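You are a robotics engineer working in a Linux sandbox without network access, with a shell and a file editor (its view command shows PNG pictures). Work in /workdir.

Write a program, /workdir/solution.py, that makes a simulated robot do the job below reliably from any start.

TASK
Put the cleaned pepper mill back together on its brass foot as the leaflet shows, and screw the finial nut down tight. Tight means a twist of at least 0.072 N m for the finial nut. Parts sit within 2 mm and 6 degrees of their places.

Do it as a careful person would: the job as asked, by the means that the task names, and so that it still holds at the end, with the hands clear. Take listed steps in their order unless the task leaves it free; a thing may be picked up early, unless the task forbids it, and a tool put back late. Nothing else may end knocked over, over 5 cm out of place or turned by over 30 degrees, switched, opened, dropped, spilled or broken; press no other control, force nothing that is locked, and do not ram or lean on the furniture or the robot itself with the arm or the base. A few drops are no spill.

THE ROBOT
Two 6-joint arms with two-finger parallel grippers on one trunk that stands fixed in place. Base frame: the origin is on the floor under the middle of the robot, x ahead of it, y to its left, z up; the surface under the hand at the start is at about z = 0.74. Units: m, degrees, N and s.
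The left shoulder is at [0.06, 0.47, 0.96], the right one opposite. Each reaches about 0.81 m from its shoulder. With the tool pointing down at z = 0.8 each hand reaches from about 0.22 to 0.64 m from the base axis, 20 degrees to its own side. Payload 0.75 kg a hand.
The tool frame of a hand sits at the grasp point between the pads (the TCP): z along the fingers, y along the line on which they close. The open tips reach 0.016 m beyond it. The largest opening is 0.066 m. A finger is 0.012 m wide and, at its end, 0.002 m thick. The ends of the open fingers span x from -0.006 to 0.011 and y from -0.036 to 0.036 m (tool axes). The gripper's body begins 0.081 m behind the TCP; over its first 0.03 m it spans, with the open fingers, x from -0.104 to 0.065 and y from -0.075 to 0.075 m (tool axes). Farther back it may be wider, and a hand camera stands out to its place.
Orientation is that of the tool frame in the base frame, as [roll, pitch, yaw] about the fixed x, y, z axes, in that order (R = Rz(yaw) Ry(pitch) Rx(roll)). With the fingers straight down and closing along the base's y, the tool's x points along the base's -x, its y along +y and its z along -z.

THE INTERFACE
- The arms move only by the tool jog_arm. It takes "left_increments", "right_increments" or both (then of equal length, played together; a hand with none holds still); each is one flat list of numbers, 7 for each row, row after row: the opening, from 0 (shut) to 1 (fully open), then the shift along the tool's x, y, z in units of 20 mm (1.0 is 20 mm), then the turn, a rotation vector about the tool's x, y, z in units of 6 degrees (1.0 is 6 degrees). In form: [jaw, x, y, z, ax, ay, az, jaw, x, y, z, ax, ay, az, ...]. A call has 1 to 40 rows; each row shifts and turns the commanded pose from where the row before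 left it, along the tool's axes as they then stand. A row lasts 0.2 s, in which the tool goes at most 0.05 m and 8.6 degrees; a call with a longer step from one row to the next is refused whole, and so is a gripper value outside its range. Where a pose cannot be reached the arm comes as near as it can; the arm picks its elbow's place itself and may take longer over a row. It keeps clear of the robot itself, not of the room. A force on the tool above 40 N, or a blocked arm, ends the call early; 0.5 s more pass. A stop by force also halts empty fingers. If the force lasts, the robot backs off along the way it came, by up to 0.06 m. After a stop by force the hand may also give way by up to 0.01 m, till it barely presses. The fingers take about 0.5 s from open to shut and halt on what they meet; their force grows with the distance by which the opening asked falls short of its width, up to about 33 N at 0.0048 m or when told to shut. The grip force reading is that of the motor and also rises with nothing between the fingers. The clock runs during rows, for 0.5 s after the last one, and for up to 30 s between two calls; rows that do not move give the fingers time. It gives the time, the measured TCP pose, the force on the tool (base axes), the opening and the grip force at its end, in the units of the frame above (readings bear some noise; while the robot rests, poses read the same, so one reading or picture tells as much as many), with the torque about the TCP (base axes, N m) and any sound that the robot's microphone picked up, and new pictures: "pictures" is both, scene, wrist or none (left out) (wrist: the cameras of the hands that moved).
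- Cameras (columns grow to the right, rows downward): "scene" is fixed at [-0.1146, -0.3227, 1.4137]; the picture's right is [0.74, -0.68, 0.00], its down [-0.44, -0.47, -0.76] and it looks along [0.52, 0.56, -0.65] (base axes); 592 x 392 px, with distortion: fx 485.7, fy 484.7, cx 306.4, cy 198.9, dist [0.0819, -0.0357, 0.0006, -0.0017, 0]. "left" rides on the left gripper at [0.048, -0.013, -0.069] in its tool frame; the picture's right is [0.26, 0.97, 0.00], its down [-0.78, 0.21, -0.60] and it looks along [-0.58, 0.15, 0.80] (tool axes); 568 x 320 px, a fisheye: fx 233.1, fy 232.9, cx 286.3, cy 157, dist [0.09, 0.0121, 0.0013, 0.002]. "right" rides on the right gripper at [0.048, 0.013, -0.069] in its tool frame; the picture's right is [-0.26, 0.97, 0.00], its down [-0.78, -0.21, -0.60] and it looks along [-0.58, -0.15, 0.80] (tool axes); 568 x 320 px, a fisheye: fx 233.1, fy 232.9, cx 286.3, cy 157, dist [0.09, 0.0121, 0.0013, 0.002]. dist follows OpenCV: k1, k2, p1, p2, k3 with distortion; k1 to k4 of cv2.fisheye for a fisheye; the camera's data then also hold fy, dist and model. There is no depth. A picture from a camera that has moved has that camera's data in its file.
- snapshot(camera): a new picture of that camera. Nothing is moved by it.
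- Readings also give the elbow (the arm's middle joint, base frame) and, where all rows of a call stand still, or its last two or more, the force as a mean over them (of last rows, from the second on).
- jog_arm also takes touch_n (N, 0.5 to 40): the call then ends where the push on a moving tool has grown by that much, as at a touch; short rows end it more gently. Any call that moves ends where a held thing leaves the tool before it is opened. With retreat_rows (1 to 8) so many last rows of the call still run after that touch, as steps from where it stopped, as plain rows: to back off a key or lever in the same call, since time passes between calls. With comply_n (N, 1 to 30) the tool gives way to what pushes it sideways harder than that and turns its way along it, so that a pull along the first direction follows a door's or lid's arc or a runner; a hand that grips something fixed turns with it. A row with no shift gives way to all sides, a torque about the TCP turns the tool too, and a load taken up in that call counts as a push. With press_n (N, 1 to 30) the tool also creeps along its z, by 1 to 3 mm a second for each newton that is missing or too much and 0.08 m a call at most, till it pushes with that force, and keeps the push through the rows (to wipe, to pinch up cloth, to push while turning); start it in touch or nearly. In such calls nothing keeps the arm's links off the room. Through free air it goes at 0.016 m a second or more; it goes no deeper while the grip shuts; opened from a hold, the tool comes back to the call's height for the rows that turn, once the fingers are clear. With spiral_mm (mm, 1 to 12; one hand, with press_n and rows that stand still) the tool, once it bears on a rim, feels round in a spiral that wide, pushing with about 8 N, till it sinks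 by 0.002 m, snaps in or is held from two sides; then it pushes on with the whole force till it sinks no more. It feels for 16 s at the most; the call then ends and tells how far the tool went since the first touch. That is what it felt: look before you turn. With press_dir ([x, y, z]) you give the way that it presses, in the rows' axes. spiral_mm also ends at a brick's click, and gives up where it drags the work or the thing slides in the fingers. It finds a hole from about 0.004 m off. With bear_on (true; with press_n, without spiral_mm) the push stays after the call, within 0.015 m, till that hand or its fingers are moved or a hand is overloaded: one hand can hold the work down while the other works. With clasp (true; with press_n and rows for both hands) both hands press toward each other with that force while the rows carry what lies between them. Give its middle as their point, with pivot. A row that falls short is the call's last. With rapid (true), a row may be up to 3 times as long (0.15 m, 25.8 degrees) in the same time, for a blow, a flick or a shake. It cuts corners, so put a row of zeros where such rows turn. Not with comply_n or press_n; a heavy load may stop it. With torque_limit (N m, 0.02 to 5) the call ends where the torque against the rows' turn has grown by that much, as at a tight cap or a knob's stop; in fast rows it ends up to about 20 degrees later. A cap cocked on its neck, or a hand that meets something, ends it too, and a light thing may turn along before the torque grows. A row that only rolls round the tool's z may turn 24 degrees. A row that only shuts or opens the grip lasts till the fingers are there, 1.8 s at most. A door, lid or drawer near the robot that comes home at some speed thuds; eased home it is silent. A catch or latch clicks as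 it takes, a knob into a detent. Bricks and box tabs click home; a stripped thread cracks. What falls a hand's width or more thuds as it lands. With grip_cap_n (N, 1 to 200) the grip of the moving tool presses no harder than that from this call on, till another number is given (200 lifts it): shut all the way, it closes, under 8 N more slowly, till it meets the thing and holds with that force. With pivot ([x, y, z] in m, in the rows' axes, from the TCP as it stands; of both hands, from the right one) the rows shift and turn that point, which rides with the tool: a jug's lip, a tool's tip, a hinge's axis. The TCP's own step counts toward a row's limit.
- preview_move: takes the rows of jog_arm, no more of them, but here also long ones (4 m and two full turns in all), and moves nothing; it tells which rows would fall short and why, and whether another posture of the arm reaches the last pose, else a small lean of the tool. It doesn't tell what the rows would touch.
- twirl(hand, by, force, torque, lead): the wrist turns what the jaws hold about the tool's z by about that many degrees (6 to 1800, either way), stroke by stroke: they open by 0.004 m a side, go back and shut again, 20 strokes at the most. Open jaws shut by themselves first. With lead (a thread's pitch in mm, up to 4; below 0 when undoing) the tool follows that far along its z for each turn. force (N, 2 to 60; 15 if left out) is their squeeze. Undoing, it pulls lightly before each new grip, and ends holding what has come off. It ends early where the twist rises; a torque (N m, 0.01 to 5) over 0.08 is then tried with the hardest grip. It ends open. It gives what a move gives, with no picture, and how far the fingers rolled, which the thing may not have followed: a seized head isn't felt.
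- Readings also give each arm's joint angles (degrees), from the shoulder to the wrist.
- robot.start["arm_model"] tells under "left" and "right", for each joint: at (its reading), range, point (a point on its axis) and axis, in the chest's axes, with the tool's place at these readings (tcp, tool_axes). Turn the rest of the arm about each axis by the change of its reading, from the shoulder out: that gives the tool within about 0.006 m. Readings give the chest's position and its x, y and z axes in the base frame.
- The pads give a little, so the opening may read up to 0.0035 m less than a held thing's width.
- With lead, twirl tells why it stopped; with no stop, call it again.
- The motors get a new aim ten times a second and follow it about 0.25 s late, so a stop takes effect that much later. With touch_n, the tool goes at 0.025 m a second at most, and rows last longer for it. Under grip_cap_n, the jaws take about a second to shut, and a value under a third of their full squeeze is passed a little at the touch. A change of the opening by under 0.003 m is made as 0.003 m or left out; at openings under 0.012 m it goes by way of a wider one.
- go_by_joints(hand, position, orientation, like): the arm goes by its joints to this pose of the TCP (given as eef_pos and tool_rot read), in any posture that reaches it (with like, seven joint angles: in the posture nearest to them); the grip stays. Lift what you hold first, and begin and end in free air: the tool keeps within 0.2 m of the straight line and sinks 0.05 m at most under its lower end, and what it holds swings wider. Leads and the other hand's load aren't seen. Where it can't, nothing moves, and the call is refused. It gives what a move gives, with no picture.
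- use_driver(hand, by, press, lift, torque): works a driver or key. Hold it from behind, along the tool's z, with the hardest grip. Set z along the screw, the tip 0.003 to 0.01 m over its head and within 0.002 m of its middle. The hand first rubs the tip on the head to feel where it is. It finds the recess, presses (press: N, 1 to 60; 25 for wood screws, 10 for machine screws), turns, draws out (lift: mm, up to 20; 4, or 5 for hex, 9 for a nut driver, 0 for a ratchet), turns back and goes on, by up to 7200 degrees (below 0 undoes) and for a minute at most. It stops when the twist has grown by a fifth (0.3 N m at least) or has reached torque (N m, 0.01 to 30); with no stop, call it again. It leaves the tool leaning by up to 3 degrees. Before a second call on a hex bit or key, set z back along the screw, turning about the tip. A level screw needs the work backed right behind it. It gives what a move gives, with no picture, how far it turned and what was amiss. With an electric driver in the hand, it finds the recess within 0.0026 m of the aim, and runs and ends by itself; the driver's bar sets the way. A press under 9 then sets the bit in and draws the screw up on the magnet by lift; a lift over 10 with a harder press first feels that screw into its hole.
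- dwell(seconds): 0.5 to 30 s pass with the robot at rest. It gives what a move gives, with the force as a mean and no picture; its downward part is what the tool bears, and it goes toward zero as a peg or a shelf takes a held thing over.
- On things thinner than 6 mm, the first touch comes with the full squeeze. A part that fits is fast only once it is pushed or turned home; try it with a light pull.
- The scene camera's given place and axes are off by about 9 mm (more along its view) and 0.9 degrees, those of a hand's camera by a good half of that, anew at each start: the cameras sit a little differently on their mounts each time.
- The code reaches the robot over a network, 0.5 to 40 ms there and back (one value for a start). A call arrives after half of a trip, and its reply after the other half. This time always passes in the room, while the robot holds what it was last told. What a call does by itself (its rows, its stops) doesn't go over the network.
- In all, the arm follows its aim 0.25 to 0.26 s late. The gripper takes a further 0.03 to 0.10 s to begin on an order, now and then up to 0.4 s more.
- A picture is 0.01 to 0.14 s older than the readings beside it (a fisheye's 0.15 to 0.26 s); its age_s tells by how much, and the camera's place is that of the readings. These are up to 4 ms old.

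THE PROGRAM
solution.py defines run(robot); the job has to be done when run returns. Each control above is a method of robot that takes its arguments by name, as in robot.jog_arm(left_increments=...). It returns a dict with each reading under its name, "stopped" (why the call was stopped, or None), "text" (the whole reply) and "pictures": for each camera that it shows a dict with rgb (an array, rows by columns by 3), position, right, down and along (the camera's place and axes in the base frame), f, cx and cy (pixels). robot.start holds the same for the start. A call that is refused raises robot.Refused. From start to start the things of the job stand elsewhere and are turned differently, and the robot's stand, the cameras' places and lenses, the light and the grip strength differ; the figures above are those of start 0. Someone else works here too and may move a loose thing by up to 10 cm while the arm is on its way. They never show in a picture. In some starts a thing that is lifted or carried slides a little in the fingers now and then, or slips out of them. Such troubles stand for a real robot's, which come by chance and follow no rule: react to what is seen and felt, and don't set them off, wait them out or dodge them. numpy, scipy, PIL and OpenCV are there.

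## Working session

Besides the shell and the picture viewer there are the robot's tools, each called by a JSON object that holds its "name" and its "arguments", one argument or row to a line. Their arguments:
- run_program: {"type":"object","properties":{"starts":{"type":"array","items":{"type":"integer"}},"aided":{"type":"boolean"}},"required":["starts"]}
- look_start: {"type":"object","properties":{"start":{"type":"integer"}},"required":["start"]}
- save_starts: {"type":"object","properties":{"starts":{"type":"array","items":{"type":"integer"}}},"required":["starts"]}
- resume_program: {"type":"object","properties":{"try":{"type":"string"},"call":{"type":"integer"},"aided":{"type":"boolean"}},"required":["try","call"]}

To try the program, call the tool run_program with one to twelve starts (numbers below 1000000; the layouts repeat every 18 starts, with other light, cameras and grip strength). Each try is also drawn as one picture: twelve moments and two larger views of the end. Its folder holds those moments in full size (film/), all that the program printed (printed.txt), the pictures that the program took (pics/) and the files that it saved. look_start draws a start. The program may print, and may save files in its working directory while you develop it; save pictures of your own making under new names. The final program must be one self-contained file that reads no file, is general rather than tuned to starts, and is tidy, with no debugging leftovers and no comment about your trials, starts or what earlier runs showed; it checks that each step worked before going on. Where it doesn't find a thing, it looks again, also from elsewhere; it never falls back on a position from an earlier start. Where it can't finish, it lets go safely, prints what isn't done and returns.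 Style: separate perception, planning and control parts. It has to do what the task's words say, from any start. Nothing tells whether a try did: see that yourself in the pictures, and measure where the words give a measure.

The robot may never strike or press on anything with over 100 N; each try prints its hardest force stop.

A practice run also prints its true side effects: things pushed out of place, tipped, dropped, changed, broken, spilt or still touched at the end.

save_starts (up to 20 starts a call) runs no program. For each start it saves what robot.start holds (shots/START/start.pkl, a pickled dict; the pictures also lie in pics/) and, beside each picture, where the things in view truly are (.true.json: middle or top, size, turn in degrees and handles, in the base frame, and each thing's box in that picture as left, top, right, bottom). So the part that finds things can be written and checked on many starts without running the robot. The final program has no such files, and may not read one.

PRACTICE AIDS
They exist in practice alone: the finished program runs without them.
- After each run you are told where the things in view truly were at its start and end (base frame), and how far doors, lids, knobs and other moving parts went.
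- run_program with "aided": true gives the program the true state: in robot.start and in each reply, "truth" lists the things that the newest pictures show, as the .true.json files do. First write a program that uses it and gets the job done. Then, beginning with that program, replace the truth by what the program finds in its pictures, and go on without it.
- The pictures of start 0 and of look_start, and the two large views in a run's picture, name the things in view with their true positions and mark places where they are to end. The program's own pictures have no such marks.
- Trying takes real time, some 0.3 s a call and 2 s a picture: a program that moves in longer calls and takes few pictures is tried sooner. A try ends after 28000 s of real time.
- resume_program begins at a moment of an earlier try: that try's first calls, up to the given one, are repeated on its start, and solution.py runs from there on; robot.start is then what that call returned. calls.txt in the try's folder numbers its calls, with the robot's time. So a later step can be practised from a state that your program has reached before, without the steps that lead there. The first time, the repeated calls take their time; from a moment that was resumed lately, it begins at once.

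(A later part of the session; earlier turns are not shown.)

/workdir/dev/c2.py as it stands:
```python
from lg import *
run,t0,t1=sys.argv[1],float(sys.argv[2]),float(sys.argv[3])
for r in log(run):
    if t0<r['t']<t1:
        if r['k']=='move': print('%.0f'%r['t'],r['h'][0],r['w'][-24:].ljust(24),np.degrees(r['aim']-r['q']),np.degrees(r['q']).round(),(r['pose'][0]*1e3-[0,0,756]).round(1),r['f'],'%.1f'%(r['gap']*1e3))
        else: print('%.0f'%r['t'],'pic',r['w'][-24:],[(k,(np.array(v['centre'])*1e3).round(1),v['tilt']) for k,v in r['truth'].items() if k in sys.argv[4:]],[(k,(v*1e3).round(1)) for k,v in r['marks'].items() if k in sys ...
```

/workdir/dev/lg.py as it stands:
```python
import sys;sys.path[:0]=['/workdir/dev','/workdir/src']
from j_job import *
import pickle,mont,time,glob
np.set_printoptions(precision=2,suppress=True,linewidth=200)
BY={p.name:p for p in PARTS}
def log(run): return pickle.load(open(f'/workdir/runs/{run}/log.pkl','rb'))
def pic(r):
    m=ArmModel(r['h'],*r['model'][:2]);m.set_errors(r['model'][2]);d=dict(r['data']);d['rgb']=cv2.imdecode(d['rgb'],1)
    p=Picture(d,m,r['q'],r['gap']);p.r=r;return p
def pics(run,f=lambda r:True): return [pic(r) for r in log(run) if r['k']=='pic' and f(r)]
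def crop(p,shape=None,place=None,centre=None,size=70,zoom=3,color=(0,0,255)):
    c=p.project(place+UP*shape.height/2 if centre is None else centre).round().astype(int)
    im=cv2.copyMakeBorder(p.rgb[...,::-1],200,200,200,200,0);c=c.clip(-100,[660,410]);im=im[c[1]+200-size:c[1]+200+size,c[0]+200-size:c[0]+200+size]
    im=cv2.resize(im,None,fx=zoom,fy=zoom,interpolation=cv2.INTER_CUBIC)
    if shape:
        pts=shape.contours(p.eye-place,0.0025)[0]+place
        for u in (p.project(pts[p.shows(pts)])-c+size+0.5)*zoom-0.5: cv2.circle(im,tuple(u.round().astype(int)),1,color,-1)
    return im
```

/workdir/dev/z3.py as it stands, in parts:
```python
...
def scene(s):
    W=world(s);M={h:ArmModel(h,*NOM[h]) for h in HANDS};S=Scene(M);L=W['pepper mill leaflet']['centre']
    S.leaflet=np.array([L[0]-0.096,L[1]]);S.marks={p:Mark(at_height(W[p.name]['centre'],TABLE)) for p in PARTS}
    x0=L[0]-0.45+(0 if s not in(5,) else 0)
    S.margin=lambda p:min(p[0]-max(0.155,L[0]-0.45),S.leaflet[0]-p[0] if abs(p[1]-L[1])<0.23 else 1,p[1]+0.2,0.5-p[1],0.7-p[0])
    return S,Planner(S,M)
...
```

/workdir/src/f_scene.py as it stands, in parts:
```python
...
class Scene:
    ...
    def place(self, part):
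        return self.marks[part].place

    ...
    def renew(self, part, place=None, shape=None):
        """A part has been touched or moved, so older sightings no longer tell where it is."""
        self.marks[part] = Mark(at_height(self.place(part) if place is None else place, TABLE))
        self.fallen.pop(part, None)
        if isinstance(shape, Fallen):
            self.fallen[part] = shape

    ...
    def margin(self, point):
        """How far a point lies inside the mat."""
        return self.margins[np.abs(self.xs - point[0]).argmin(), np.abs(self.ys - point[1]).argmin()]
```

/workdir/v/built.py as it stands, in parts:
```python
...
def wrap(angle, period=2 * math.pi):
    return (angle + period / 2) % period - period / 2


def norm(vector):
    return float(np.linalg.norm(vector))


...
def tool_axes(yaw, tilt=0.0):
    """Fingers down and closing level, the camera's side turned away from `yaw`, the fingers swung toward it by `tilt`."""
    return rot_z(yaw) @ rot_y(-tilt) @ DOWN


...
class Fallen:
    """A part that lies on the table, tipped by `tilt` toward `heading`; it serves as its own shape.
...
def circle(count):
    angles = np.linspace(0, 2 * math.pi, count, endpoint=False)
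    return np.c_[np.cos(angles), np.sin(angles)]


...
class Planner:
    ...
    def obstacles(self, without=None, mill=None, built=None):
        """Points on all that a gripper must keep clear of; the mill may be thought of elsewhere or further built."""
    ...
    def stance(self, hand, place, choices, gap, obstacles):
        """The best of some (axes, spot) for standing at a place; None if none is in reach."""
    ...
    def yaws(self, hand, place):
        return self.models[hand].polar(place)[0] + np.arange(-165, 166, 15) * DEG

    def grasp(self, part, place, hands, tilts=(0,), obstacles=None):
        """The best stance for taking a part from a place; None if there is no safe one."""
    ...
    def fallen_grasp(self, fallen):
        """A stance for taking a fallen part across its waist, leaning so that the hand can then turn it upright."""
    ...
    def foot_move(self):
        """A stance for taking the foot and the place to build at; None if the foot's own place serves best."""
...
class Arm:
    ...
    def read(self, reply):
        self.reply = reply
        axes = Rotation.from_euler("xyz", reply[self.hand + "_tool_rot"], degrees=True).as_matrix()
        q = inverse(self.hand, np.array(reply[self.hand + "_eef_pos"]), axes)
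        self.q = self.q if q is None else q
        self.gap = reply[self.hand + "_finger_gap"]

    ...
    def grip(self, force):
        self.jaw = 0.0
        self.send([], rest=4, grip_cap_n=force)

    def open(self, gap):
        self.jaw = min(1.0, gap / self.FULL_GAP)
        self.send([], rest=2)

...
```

```bash
cd /workdir; python dev/c2.py 029_start28 86 146 "cone burr" "mill foot" | cut -c1-220
```

```text
86 l oot/set_down/let_go/open [ 0.04 -0.71 -0.51 -0.03  0.1   0.16] [ 48.   5. 127.  -1.  37.   3.] [288.8 221.3  95. ] [0.0, -0.1, 1.7] 31.9
88 l place_foot/set_down/line [-0.   -1.23 -0.77  0.08 -0.13 -0.  ] [ 48.  -1. 123.  -1.  48.   3.] [289.1 220.5 146.2] [-0.7, -0.3, -5.8] 31.9
88 pic place_foot/set_down/look [('mill foot', array([290., 219., 807.]), 0), ('cone burr', array([356.,  29., 749.]), 0)] [('cone burr', array([355.4,  31.8, 740. ])), ('mill foot', array([290.3, 221.5, 740. ]))]
88 pic place_foot/sight/look [('mill foot', array([290., 219., 807.]), 0), ('cone burr', array([356.,  29., 749.]), 0)] [('cone burr', array([355.5,  31.8, 740. ])), ('mill foot', array([289.3, 222.5, 740. ]))]
92 l fit/fetch/take           [ 0.41 -0.43 -1.25 -0.05  0.29  0.37] [56. 38. 52. -1. 89. 77.] [360.   33.3 203.3] [-8.4, 14.6, -3.3] 39.0
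94 l fit/fetch/take           [ 0.27 -0.86  0.6   0.03 -0.49  0.16] [56. 46. 67. -1. 67. 77.] [360.9  32.5  54. ] [1.1, -1.1, 5.0] 39.0
94 pic it/fetch/take/sight/look [('mill foot', array([290., 219., 807.]), 0), ('cone burr', array([356.,  29., 749.]), 0)] [('cone burr', array([355.6,  31.8, 740. ])), ('mill foot', array([289.4, 222.4, 740. ]))]
96 l fit/fetch/take/line      [ 0.26 -0.65  0.33  0.14 -0.48 -0.41] [56. 49. 68. -1. 63. 77.] [359.   32.2  18.7] [0.6, 0.4, 3.4] 39.0
96 pic it/fetch/take/sight/look [('mill foot', array([290., 219., 807.]), 0), ('cone burr', array([356.,  29., 749.]), 0)] [('cone burr', array([355.6,  31.7, 740. ])), ('mill foot', array([289.6, 222.2, 740. ]))]
98 l fetch/take/close_on/sink [ 0.23 -0.43 -0.41  0.17 -0.11 -0.38] [56. 50. 68. -1. 62. 77.] [357.7  34.3   6.3] [-0.8, 1.6, 2.8] 39.0
99 l fetch/take/close_on/sink [ 0.22 -0.53 -0.34 -0.15 -0.26 -0.14] [56. 50. 68. -1. 61. 77.] [357.5  32.5   4.3] [-1.4, 1.9, 3.9] 39.0
100 l fetch/take/close_on/trim [ 0.21 -0.51 -0.44 -0.23 -0.15  0.43] [56. 50. 68. -1. 61. 77.] [358.4  32.7   4.1] [0.1, 1.2, 3.0] 39.0
102 l fetch/take/close_on/grip [ 0.18 -0.51 -0.49  0.09  0.06  0.05] [56. 50. 68. -1. 61. 78.] [359.2  32.7   3.9] [-2.2, 3.9, 4.8] 21.3
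102 pic fit/fetch/take/lift [('mill foot', array([290., 219., 807.]), 0), ('cone burr', array([356.,  29., 748.]), 0)] [('mill foot', array([289.6, 222. , 740. ]))]
104 l fit/fetch/take/lift/line [ 0.15 -2.31 -0.74  0.07 -0.24 -0.05] [57. 46. 67. -1. 67. 78.] [358.8  32.3  54.1] [1.1, -0.7, -5.3] 21.3
108 l fit/align                [-0.57 -1.24 -0.12  0.18 -0.21 -0.41] [ 48.   2. 106.  -1.  71.   3.] [298.9 209.6 204.5] [5.6, -8.3, -0.1] 21.3
110 l fit/align                [-0.27 -0.54 -0.03  0.16  0.04  0.33] [ 48.   6. 111.  -1.  62.   3.] [301.  210.  158.2] [0.9, -2.1, 3.2] 21.3
110 pic fit/align/sight/look [('mill foot', array([290., 219., 807.]), 0), ('cone burr', array([300., 211., 903.]), 0)] [('mill foot', array([289.6, 222. , 740. ]))]
111 l fit/align/line           [-0.3  -1.76  0.03  0.18  0.09  0.2 ] [ 48.   4. 114.  -1.  61.   3.] [293.8 217.6 153.7] [7.2, -6.7, -1.9] 21.3
111 pic fit/align [('mill foot', array([290., 219., 807.]), 0), ('cone burr', array([293., 219., 899.]), 1)] [('mill foot', array([289.7, 221.9, 740. ]))]
112 l fit/align/trim           [-0.32 -1.39 -0.28  0.16  0.18  0.09] [ 48.   4. 114.  -1.  61.   3.] [291.8 219.5 154.5] [5.2, -5.0, -2.8] 21.3
113 l fit/align/sink           [-0.25 -0.29 -0.21  0.08 -0.12 -0.13] [ 48.   5. 115.  -1.  59.   3.] [292.3 219.4 143.9] [0.2, -1.3, 3.3] 21.3
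114 l fit/align/trim           [-0.31 -0.41 -0.26  0.07 -0.27 -0.19] [ 48.   5. 115.  -1.  59.   3.] [291.9 219.3 142.9] [-2.0, 1.6, 1.4] 21.3
115 l fit/align/trim           [-0.27 -0.46 -0.25 -0.2  -0.23 -0.17] [ 48.   5. 115.  -1.  59.   3.] [292.9 218.6 142.6] [-1.6, 0.1, 2.1] 21.3
116 l fit/lower/sink           [-0.29 -0.   -0.26  0.06  0.06 -0.15] [ 48.   6. 116.  -1.  57.   3.] [293.2 219.4 134.1] [0.3, -1.5, 2.6] 21.3
118 l fit/lower/sink           [-0.22 -0.14 -0.05  0.08 -0.37 -0.21] [ 48.   7. 117.  -1.  55.   3.] [292.4 219.3 125.7] [0.2, -1.1, 4.3] 21.3
119 l fit/lower/sink           [-0.26  0.52  0.4   0.02 -0.82 -0.3 ] [ 48.   7. 117.  -1.  54.   3.] [293.4 217.1 123.2] [-2.8, 1.2, 16.3] 21.3
122 l t/lower/work_past/wiggle [-0.34  0.32  0.34 -0.3   0.1   0.41] [ 48.   7. 117.  -1.  54.  25.] [293.  219.4 121.7] [-2.8, 0.0, 11.4] 21.3
126 l t/lower/work_past/wiggle [-0.32  0.21  0.29 -0.4  -0.03  0.35] [ 48.   7. 118.  -2.  55.  47.] [293.4 221.1 120.8] [2.0, -4.1, 10.6] 21.3
130 l t/lower/work_past/wiggle [-0.12  0.13  0.25 -0.32 -0.11 -0.1 ] [ 48.   7. 118.  -1.  54.  22.] [293.9 220.4 120.2] [-2.1, 0.0, 10.5] 21.3
131 l fit/lower/sink           [-0.16  0.51  0.26  0.31 -0.6  -0.45] [ 48.   8. 118.  -1.  53.  22.] [294.8 218.8 117. ] [-1.0, 0.7, 14.9] 21.3
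134 l t/lower/work_past/wiggle [-0.08  0.2   0.29  0.23  0.09 -0.17] [ 48.   8. 118.  -1.  53.  22.] [294.4 220.  115.2] [-3.3, 2.9, 12.4] 21.3
138 l t/lower/work_past/wiggle [-0.01  0.14  0.32  0.24 -0.05 -0.38] [ 48.   8. 118.  -1.  53.  22.] [294.4 220.  115. ] [-2.2, 2.6, 9.7] 21.3
141 l t/lower/work_past/wiggle [ 0.07  0.09  0.35  0.22 -0.05 -0.36] [ 48.   8. 118.  -1.  53.  22.] [294.4 220.  114.8] [0.4, -1.4, 10.7] 21.3
142 l recover/relax            [ 0.01 -0.78 -0.48 -0.   -0.04  0.01] [ 48.   8. 118.  -1.  53.  22.] [294.5 220.  115. ] [0.9, 0.2, 1.2] 21.3
144 l recover                  [-0.3  -1.35 -0.92 -0.05  0.12  0.16] [ 48.   0. 109.  -1.  70.  22.] [295.1 219.3 204.6] [0.1, -0.7, -5.4] 21.3
145 pic recover/look [('mill foot', array([290., 221., 807.]), 0), ('cone burr', array([292., 220., 959.]), 4)] [('mill foot', array([289.7, 221.9, 740. ]))]
```

```bash
cd /workdir; cat > dev/f1.py <<'EOF'
from lg import *
import glob,sys
part=sys.argv[1]
for d in sorted(glob.glob('/workdir/runs/0[12]*')):
    run=d.split('/')[-1]
    try: L=log(run)
    except Exception as e: continue
    s=[]
    for r in L:
        if r['k']=='move' and r.get('held')==part and 'lower' in r['w'] and r.get('spot') is not None:
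            z=(r['pose'][0]+r['pose'][1]@r['spot'])[2]-TABLE
            s.append(('w' if 'wiggle' in r['w'] else '')+'%.1f'%(z*1e3)+('@%.0f'%np.degrees(r['q'][5]) if 'wiggle' in r['w'] or not s else ''))
    if s: print(run,' '.join(s[:16]))
EOF
python dev/f1.py "cone burr"; echo; python dev/f1.py "drive plate"
```

```text
Traceback (most recent call last):
  File "/workdir/dev/f1.py", line 10, in <module>
    if r['k']=='move' and r.get('held')==part and 'lower' in r['w'] and r.get('spot') is not None:
       ~^^^^^
KeyError: 'k'
Traceback (most recent call last):
  File "/workdir/dev/f1.py", line 10, in <module>
    if r['k']=='move' and r.get('held')==part and 'lower' in r['w'] and r.get('spot') is not None:
       ~^^^^^
KeyError: 'k'
```

```bash
cd /workdir; sed -i "s/if r\['k'\]=='move'/if r.get('k')=='move'/" dev/f1.py; python dev/f1.py "cone burr"; echo; python dev/f1.py "drive plate"
```

```text
024_start1 129.9@-75 121.4 120.1 w119.6@-53 w119.5@-31 w118.9@-56 w118.6@-81 w108.4@-106 96.4 79.1 61.9 43.9
024_start5 125.7@2 121.6 w115.1@23 105.7 96.1 82.1 67.3 52.7 44.8
024_start7 133.2@0 123.1 120.1 w119.4@22 w107.5@43 96.1 80.0 63.9 47.8 39.7
024_start8 128.4@-76 121.0 121.5 w109.6@-54 99.0 81.5 66.0 50.1 40.9
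029_start28 130.3@3 121.8 119.2 w117.8@25 w116.9@47 w116.3@22 113.0 w111.3@22 w111.1@22 w110.9@22
029_start6 129.8@-76 122.0 121.2 w120.7@-55 w120.4@-33 w120.1@-58 w119.5@-83 w108.2@-107 95.9 79.3 62.1 45.8 39.4

024_start1 128.9@0 117.2 108.2 98.5 88.9 88.8 w88.8@-0
024_start5 129.7@2 120.8 110.8 101.3 92.0 89.8 w89.5@2
024_start7 128.8@-1 118.6 109.3 100.2 90.9 90.3 w90.0@-2
024_start8 127.2@-2 121.1 120.6 w120.0@20 w109.5@42 99.4 90.0 90.0 w89.8@42
029_start6 128.3@-1 120.7 118.6 w118.1@21 w109.4@43 98.5 87.5 87.5 w87.1@43
```

```bash
cd /workdir; cat dev/c9.py; echo ------; cat dev/z3.py; echo -----; cat dev/r3.py; ls shots | head -40; grep -h "left the tool\|left the fingers" runs/0*/printed.txt | wc -l
```

```text
from z3 import *
rng=np.random.default_rng(0)
for s in map(int,sys.argv[1:]):
    out=[];t=time.time()
    for i in rng.permutation(11)[:5]:
        S,P=scene(s);part=PARTS[i]
        if i:
            mv=P.foot_move()
            if mv: S.renew(FOOT,mv[1])
        for q in PARTS[1:i]: del S.marks[q]
        S.built=max(i,1)
        L=part.lies()[1:];tilt=rng.choice(part.tilts);f=Fallen(part,tilt*DEG,rng.uniform(-3.14,3.14));S.renew(part,None,f)
        try:
            v=max(len(P.views(h,S.place(part),0.045,FINGER_END+0.03+max(2*part.radius,part.height))) for h in HANDS)
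            st=P.fallen_grasp(f);del S.marks[part];r=P.righting(f,st)
            load=st.spot+cylinder(-UP*2*MM,f.radius+2*MM,f.height+3*MM)@st.axes
            P.route(st.hand,st.point+UP*0.05,st.axes,r.point+UP*0.05,r.axes,np.array([load.min(0),load.max(0)]))
            left=abs(upright_tilt(f,st.axes)-yaw_and_tilt(r.axes)[1]);w=r.point+r.axes@(st.spot+st.axes.T@f.grip)
            out.append('%s@%d v%d %s>%s left %d drop %d'%(part.name[:6],tilt,v,d(st),d(r),left/DEG,(w[2]-TABLE-Fallen(part,left,0).grip[2])*1e3))
        except Trouble as e: out.append('%s@%d %s'%(part.name[:6],tilt,e))
    print(s,'%.0fs'%(time.time()-t),' | '.join(out))
------
"""planning on the true layouts"""
from sv import *
from j_job import *
def scene(s):
    W=world(s);M={h:ArmModel(h,*NOM[h]) for h in HANDS};S=Scene(M);L=W['pepper mill leaflet']['centre']
    S.leaflet=np.array([L[0]-0.096,L[1]]);S.marks={p:Mark(at_height(W[p.name]['centre'],TABLE)) for p in PARTS}
    x0=L[0]-0.45+(0 if s not in(5,) else 0)
    S.margin=lambda p:min(p[0]-max(0.155,L[0]-0.45),S.leaflet[0]-p[0] if abs(p[1]-L[1])<0.23 else 1,p[1]+0.2,0.5-p[1],0.7-p[0])
    return S,Planner(S,M)
TL=(0,10,-10,20,-20,30,-30)
def d(st): return '%s%d/%d r%.0f'%(st.hand[0],*np.degrees(yaw_and_tilt(st.axes)).round(),st.room*1e3)
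if __name__=='__main__':
  for s in map(int,sys.argv[1:]):
    S,P=scene(s);t=time.time();here=S.place(FOOT);mv=P.foot_move();out=[]
    if mv: out.append('foot %s %s->%s'%(d(mv[0]),here[:2],mv[1][:2]));S.renew(FOOT,mv[1])
    out.append(''.join(h[0] for h in P.builders()))
    for part in PARTS[1:]:
        st=P.grasp(part,S.place(part),P.builders())
        if not st:
            st=P.grasp(part,S.place(part),HANDS,TL)
            if not st: out.append('**%s NONE**'%part.name)
            else:
                del S.marks[part];se=P.handover(part,st);out.append('[%s %s -> %s]'%(part.name,d(st),se and (d(se),se.point[:2])))
        else: out.append(d(st))
        S.marks.pop(part,None);S.built+=1
    print(s,'%.0fs'%(time.time()-t),*out)
-----
"""topple parts with the righting machinery, then examine them and stand them up again"""
import numpy as np,wrap as W
def main(G,robot,plan=5):
    globals().update({k:v for k,v in G.items() if not k.startswith('__') and k!='print'})
    job=Job(robot);job.survey();S=job.scene;PL=job.planner
    rng=np.random.default_rng(int(S.place(FOOT)[0]*1e6))
    def truth(part):
        job.arm.picture();return W.cur['log'][-1]['truth'].get(part.name)
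    def release(part,waist,upright,tilt,hand):
        ax=tool_axes(0,tilt);level=Fallen(part,abs(upright-tilt),0).grip[2]
        drop=max(0,0.008-headroom(UP*(TABLE+level)-ax@waist,ax));spot=waist-ax.T@UP*(level+drop+3*MM)
        for place in PL.roomy_places(part,[hand],job.hold.point,0.1)[:40]:
            yaws=rng.permutation(PL.yaws(hand,place))[:4]
            st=PL.stance(hand,place,[(tool_axes(y,tilt),spot) for y in yaws],0.066,PL.obstacles(part))
            if st and st.room>0.007:
                job.set_down(st);S.unsure.add(part);return
        raise Trouble('no release')
    nm=lambda b:'up' if b in PARTS else '%d/%d'%(round(b.tilt/DEG),round(b.heading/DEG))
    def exam(part):
        t=truth(part)
        if t and (part is not FOOT or t['tilt']<10): S.renew(part,np.array(t['centre']))
        W.cur['note']=(part.name,len(W.cur['log']))
        try: job.examine(part)
        finally: W.cur['note']=None
        t=truth(part);b=S.body(part);ok=abs(t['tilt']-(0 if b is part else b.tilt/DEG))<20 or part.two_sided and t['tilt']>170 and b is part
        out.append('%s=%s%s'%(t['tilt'],nm(b),'' if ok else '!'))
        if not ok:
            P=[G['Picture'](dict(r['data'],rgb=cv2.imdecode(r['data']['rgb'],1)),job.arms[r['h']].model,r['q'],r['gap']) for r in W.cur['log'] if r['k']=='pic' and r['note']==note0()]
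            lies=[b for b in part.lies() if abs(t['tilt']-(0 if b is part else b.tilt/DEG))<20] or [part]
            g=at_height(t['centre'],TABLE)
            b=max(lies,key=lambda b:sum(locate(p,b.shape,g,4*MM).strength for p in P));S.renew(part,g,b)
        return t
    def note0(): return [r['note'] for r in W.cur['log'] if r['k']=='pic' and r['note']][-1]
    for part in [PARTS[1:][i] for i in rng.permutation(len(PARTS)-1)[:plan]]:
        out=[part.name[:7]]
        try:
            sts=[s for s in (PL.grasp(part,S.place(part),HANDS,(t,)) for t in (-40,-30,-20)) if s]
            if not sts: continue
            job.take(part,sts[0]);t0=yaw_and_tilt(sts[0].axes)[1]
            waist=job.hold.spot+job.hold.axes.T@UP*part.waist
            release(part,waist,t0,t0+88*DEG,sts[0].hand)
            for k in range(3):
                t=exam(part)
                if part not in S.fallen or k==2: break
                st=PL.fallen_grasp(S.fallen[part]);job.take(part,st);f=S.fallen[part]
                s2=PL.righting(f,job.hold)
                out.append('[%.0f>%.0f of %.0f]'%(yaw_and_tilt(st.axes)[1]/DEG,yaw_and_tilt(s2.axes)[1]/DEG,upright_tilt(f,st.axes)/DEG))
                job.set_down(s2)
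        except Trouble as e:
            out.append(str(e)[:50]);job.recover()
            if S.held: job.let_go(S.held)
        print(' '.join(out))
0
1
10
11
12
13
14
15
16
17
2
3
4
5
6
7
8
9
17
```

```bash
cd /workdir; cat > dev/f2.py <<'EOF'
"""Monte Carlo: can a fallen part be gripped where it lands?"""
from z3 import *
import collections
rng=np.random.default_rng(int(sys.argv[1]));C=collections.Counter()
def settle(S,part,f,p):
    # push out of the other things, by the real footprint
    for _ in range(40):
        ok=True
        pts=footprint(f)+p[:2]
        for q,m in S.marks.items():
            if q is part: continue
            dd=np.linalg.norm(pts-m.place[:2],axis=1).min()-q.radius
            if norm(p-m.place)<q.radius: dd=-0.005
            if dd<0: v=p-m.place;p=p+v/norm(v)*(-dd+0.0005);ok=False
        over=pts[:,0].max()-S.leaflet[0]
        if over>0 and abs(p[1]-S.leaflet[1])<0.21: p=p-[over+0.0005,0,0];ok=False
        if ok: return p
def footprint(f):
    o=f.part.outline;a=circle(24);pts=np.concatenate([np.c_[r*a,np.full(24,z)] for r,z in o])
    return (f.base+pts@f.axes.T)[:,:2]
def cases(s,n):
    S0,P0=scene(s);mv=P0.foot_move()
    for _ in range(n):
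        i=rng.integers(1,11);S,P=scene(s);part=PARTS[i]
        if mv: S.renew(FOOT,mv[1])
        for q in PARTS[1:i]: del S.marks[q]
        S.built=i;a,b=S.place(part),S.place(FOOT);u=rng.choice([0,rng.uniform(0.2,1),1.],p=[.45,.4,.15])
        f=Fallen(part,rng.choice(part.tilts)*DEG,rng.uniform(-3.14,3.14))
        p=settle(S,part,f,a+(b-a)*u+np.r_[rng.normal(0,0.03,2),0])
        if p is None or S.margin(p)<0: continue
        S.renew(part,p,f);yield S,P,part,f,p,u
if __name__=='__main__':
  for s in range(18):
    for S,P,part,f,p,u in cases(s,10):
        C['n']+=1
        try: P.fallen_grasp(f);C['across']+=1;continue
        except Trouble: pass
        res=[]
        h=f.heading
        for turn in (90,45,-45):
            f.heading=h+turn*DEG;w=f.width;f.width=np.ptp(footprint(f)@[-math.sin(f.heading),math.cos(f.heading)])
            try: P.fallen_grasp(f);res.append(turn)
            except Trouble: pass
            f.heading=h;f.width=w
        near=sorted((q for q in S.marks if q not in(FOOT,part)),key=lambda q:norm(S.place(q)-p)-q.radius)[:3];A=0
        for k,q in enumerate(near):
            if not P.grasp(q,S.place(q),HANDS,TILTS): A=-1;break
            del S.marks[q]
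            try: P.fallen_grasp(f);A=k+1;break
            except Trouble: pass
        C['A' if A>0 else 'notA','B90' if 90 in res else 'B45' if res else 'notB']+=1
        if A<=0: print(s,part.name,round(f.tilt/DEG),'u%.1f'%u,res,A,p[:2],'mill %.0f leaflet %.0f'%(norm(p-S.place(FOOT))*1e3,(S.leaflet[0]-p[0])*1e3))
  print(C)
EOF
cd dev; time python f2.py 0
```

```text
0 brass band 90 u0.8 [90, 45, -45] 0 [0.36 0.15] mill 79 leaflet 215
0 drive plate 180 u0.0 [] 0 [0.56 0.03] mill 242 leaflet 20
0 shaft guide 90 u0.4 [] 0 [0.37 0.26] mill 54 leaflet 207
1 short barrel 84 u1.0 [90] 0 [0.22 0.03] mill 61 leaflet 298
1 shaft guide 90 u1.0 [90, -45] 0 [ 0.3  -0.02] mill 63 leaflet 216
1 ring burr 90 u1.0 [] 0 [0.23 0.02] mill 49 leaflet 287
1 ring burr 90 u1.0 [-45] 0 [ 0.29 -0.02] mill 47 leaflet 232
2 short barrel 84 u0.6 [-45] 0 [0.49 0.15] mill 58 leaflet 90
2 shaft guide 90 u1.0 [45] 0 [0.49 0.16] mill 49 leaflet 89
3 shaft guide 90 u0.9 [90] 0 [ 0.33 -0.02] mill 50 leaflet 252
3 cone burr 180 u0.9 [] 0 [ 0.27 -0.04] mill 43 leaflet 310
3 finial nut 86 u0.9 [90] 0 [0.27 0.06] mill 56 leaflet 304
4 brass band 90 u1.0 [] 0 [0.34 0.31] mill 44 leaflet 250
4 finial nut 86 u0.2 [90, -45] 0 [0.28 0.26] mill 90 leaflet 302
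4 tall barrel 96 u1.0 [90, 45] 0 [0.32 0.24] mill 62 leaflet 265
5 cone burr 110 u0.9 [-45] 0 [0.33 0.03] mill 45 leaflet 310
5 shaft guide 90 u1.0 [] 0 [0.33 0.03] mill 42 leaflet 306
5 short barrel 84 u0.9 [-45] 0 [0.29 0.03] mill 62 leaflet 344
6 shaft guide 90 u0.0 [] 0 [ 0.61 -0.15] mill 407 leaflet -79
6 shaft guide 90 u1.0 [] 0 [ 0.21 -0.02] mill 48 leaflet 315
7 finial nut 86 u1.0 [] 0 [ 0.25 -0.01] mill 49 leaflet 333
8 tall barrel 96 u0.6 [90, -45] 0 [0.21 0.09] mill 97 leaflet 316
8 spring 90 u0.7 [] 0 [0.19 0.08] mill 95 leaflet 342
8 cone burr 90 u0.2 [] 0 [0.18 0.17] mill 176 leaflet 346
9 spring 90 u0.8 [-45] 0 [ 0.31 -0.04] mill 47 leaflet 269
9 cone burr 90 u1.0 [] 0 [0.28 0.04] mill 44 leaflet 301
9 shaft guide 90 u0.0 [90, -45] 0 [0.55 0.01] mill 272 leaflet 27
9 tall barrel 96 u1.0 [90, -45] 0 [0.29 0.06] mill 61 leaflet 292
10 mill head 100 u0.7 [90, -45] 0 [0.35 0.22] mill 62 leaflet 237
11 spring 90 u0.9 [45] 0 [ 0.32 -0.02] mill 43 leaflet 155
11 short barrel 84 u0.6 [90, 45, -45] 0 [0.36 0.03] mill 72 leaflet 117
13 ring burr 90 u0.0 [90, 45, -45] 0 [ 0.21 -0.07] mill 134 leaflet 309
13 short barrel 84 u0.0 [90, 45, -45] 0 [ 0.49 -0.08] mill 289 leaflet 31
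14 cone burr 90 u1.0 [] 0 [0.49 0.11] mill 42 leaflet 66
14 ring burr 90 u0.9 [] 0 [0.46 0.11] mill 39 leaflet 103
14 cone burr 90 u0.8 [] 0 [0.43 0.14] mill 41 leaflet 132
14 brass band 90 u1.0 [] 0 [0.47 0.1 ] mill 37 leaflet 94
14 spring 90 u1.0 [90] 0 [0.46 0.18] mill 39 leaflet 97
14 tall barrel 96 u1.0 [45] 0 [0.52 0.18] mill 62 leaflet 44
15 brass band 90 u0.9 [-45] 0 [0.27 0.07] mill 47 leaflet 267
15 mill head 100 u1.0 [90, 45] 0 [0.24 0.09] mill 62 leaflet 292
15 brass band 90 u0.8 [-45] 0 [0.29 0.05] mill 49 leaflet 251
15 finial nut 86 u1.0 [] 0 [0.2 0. ] mill 47 leaflet 334
15 cone burr 90 u0.6 [] 0 [0.2  0.03] mill 45 leaflet 342
16 cone burr 110 u0.8 [-45] 0 [0.25 0.03] mill 59 leaflet 226
16 finial nut 86 u1.0 [] 0 [0.26 0.01] mill 48 leaflet 215
16 shaft guide 90 u0.9 [] 0 [0.3  0.07] mill 48 leaflet 175
17 cone burr 110 u1.0 [] 0 [0.41 0.15] mill 43 leaflet 173
17 spring 90 u0.6 [] 0 [0.48 0.17] mill 40 leaflet 104
Counter({'n': 180, 'across': 125, ('notA', 'notB'): 22, ('notA', 'B90'): 16, ('notA', 'B45'): 11, ('A', 'B90'): 4, ('A', 'notB'): 2})
real	1m15.770s
user	1m4.906s
sys	0m1.583s
```

```bash
cd /workdir; cat > dev/f3.py <<'EOF'
from lg import *
import glob,re
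for d in sorted(glob.glob('/workdir/runs/0*')):
    try: T=open(d+'/printed.txt').read()
    except: continue
    if 'left the tool' not in T and 'left the fingers' not in T: continue
    run=d.split('/')[-1]
    try: L=log(run)
    except Exception as e: print(run,'nolog',[l[:150] for l in T.split('\n') if 'left the' in l]);continue
    if not L or 'k' not in L[0]: print(run,'old');continue
    held=None
    for i,r in enumerate(L):
        if r['k']!='move': continue
        if r.get('held') and r['gap']>0.6*BY[r['held']].width and held is None: held=r['held'];p0=r['pose'][0];t0=r['t']
        elif held and r.get('held')==held and r['gap']<0.6*BY[held].width or held and r['w'].endswith('recover/relax') and r['gap']<0.6*BY[held].width:
            nxt=[x for x in L[i:] if x['k']=='pic' and held in x['truth']];prv=[x for x in L[:i] if x['k']=='pic' and 'mill foot' in x['marks']]
            m=prv[-1]['marks']['mill foot'] if prv else np.zeros(3)
            t=nxt[0]['truth'][held] if nxt else None
            print(run,held,r['w'][-18:],'dt %.1f'%(r['t']-t0),'tool from pick %.0f up %.0f to mill %.0f'%(norm((r['pose'][0]-p0)[:2])*1e3,(r['pose'][0]-p0)[2]*1e3,norm((r['pose'][0]-m)[:2])*1e3),t and 'lands from pick %.0f mill %.0f tilt %s'%(norm((t['centre']-p0)[:2])*1e3,norm((t['centre']-m)[:2])*1e3,t['tilt']))
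            held=None
        elif not r.get('held'): held=None
EOF
python dev/f3.py
```

```text
011_start13 old
021_start2 tall barrel fit/thread dt 3.8 tool from pick 260 up 120 to mill 28 lands from pick 244 mill 100 tilt 96
024_start1 tall barrel fit/align dt 2.9 tool from pick 83 up 121 to mill 124 lands from pick 33 mill 176 tilt 0
025_start27 nolog ['Trying again, since the left arm stopped: stopped in row 5 (left hand): the held thing left the tool; the commanded pose is now the measured one.']
025_start28 nolog ['Trying again, since the left arm stopped: stopped in row 5 (left hand): the held thing left the tool; the commanded pose is now the measured one.']
028_start6 shaft guide set_down dt 8.5 tool from pick 90 up 22 to mill 187 lands from pick 74 mill 165 tilt 0
029_start28 cone burr fit/align dt 2.0 tool from pick 9 up 155 to mill 173 lands from pick 68 mill 146 tilt 110
029_start6 drive plate fit/align dt 2.0 tool from pick 1 up 109 to mill 213 lands from pick 1 mill 211 tilt 0
```

```bash
cd /workdir/dev; cat > f4.py <<'EOF'
from f2 import *
def anyyaw(P,f,extra=0.018,minroom=3*MM,out=0):
    place=P.scene.place(f.part);obs=P.obstacles(without=f.part);best=[]
    fp=footprint(f)
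    for hand,tilt in itertools.product(HANDS,np.array([-30,-20,-10,0,10,20,30])*DEG):
        depth=np.clip((f.grip[2]-1.5*MM-5*MM*abs(math.sin(tilt)))/math.cos(tilt),2*MM,10*MM)
        for yaw in P.yaws(hand,place):
            ax=tool_axes(yaw,tilt);w=np.ptp(fp@ax[:2,1])
            if w>0.06: continue
            spot=np.array([PAD_MIDDLE,0,FINGER_END-depth])-ax.T@UP*f.grip[2]
            st=P.stance(hand,place,[(ax,spot)],min(0.066,w+extra),obs)
            if st and st.room>minroom: best.append((st.room,round(abs(wrap(yaw-f.heading,math.pi))/DEG)))
    return best
for s in range(18):
    for S,P,part,f,p,u in cases(s,10):
        C['n']+=1
        try: P.fallen_grasp(f);C['across']+=1;continue
        except Trouble: pass
        b=anyyaw(P,f)
        if b: C['any']+=1;continue
        b=anyyaw(P,f,0.010,1*MM)
        if b: C['tight']+=1;continue
        print(s,part.name,round(f.tilt/DEG),'u%.1f'%u,p[:2],'mill %.0f leaflet %.0f'%(norm(p-S.place(FOOT))*1e3,(S.leaflet[0]-p[0])*1e3),'near',min((norm(S.place(q)-p)-q.radius)*1e3 for q in S.marks if q is not part))
print(C)
EOF
time python f4.py 0
```

```text
6 shaft guide 90 u0.0 [ 0.61 -0.15] mill 407 leaflet -79 near 240.09302911757013
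6 shaft guide 90 u1.0 [ 0.21 -0.02] mill 48 leaflet 315 near 17.02675353571848
7 finial nut 86 u1.0 [ 0.25 -0.01] mill 49 leaflet 333 near 17.50999733729224
14 cone burr 90 u1.0 [0.49 0.11] mill 42 leaflet 66 near 11.048325492971149
15 finial nut 86 u1.0 [0.2 0. ] mill 47 leaflet 334 near 15.257342752592905
15 cone burr 90 u0.6 [0.2  0.03] mill 45 leaflet 342 near 13.59641778634732
16 finial nut 86 u1.0 [0.26 0.01] mill 48 leaflet 215 near 16.718571355049885
17 spring 90 u0.6 [0.48 0.17] mill 40 leaflet 104 near 8.419987849695984
Counter({'n': 180, 'across': 125, 'any': 39, 'tight': 8})
real	0m59.142s
user	0m53.574s
sys	0m2.456s
```

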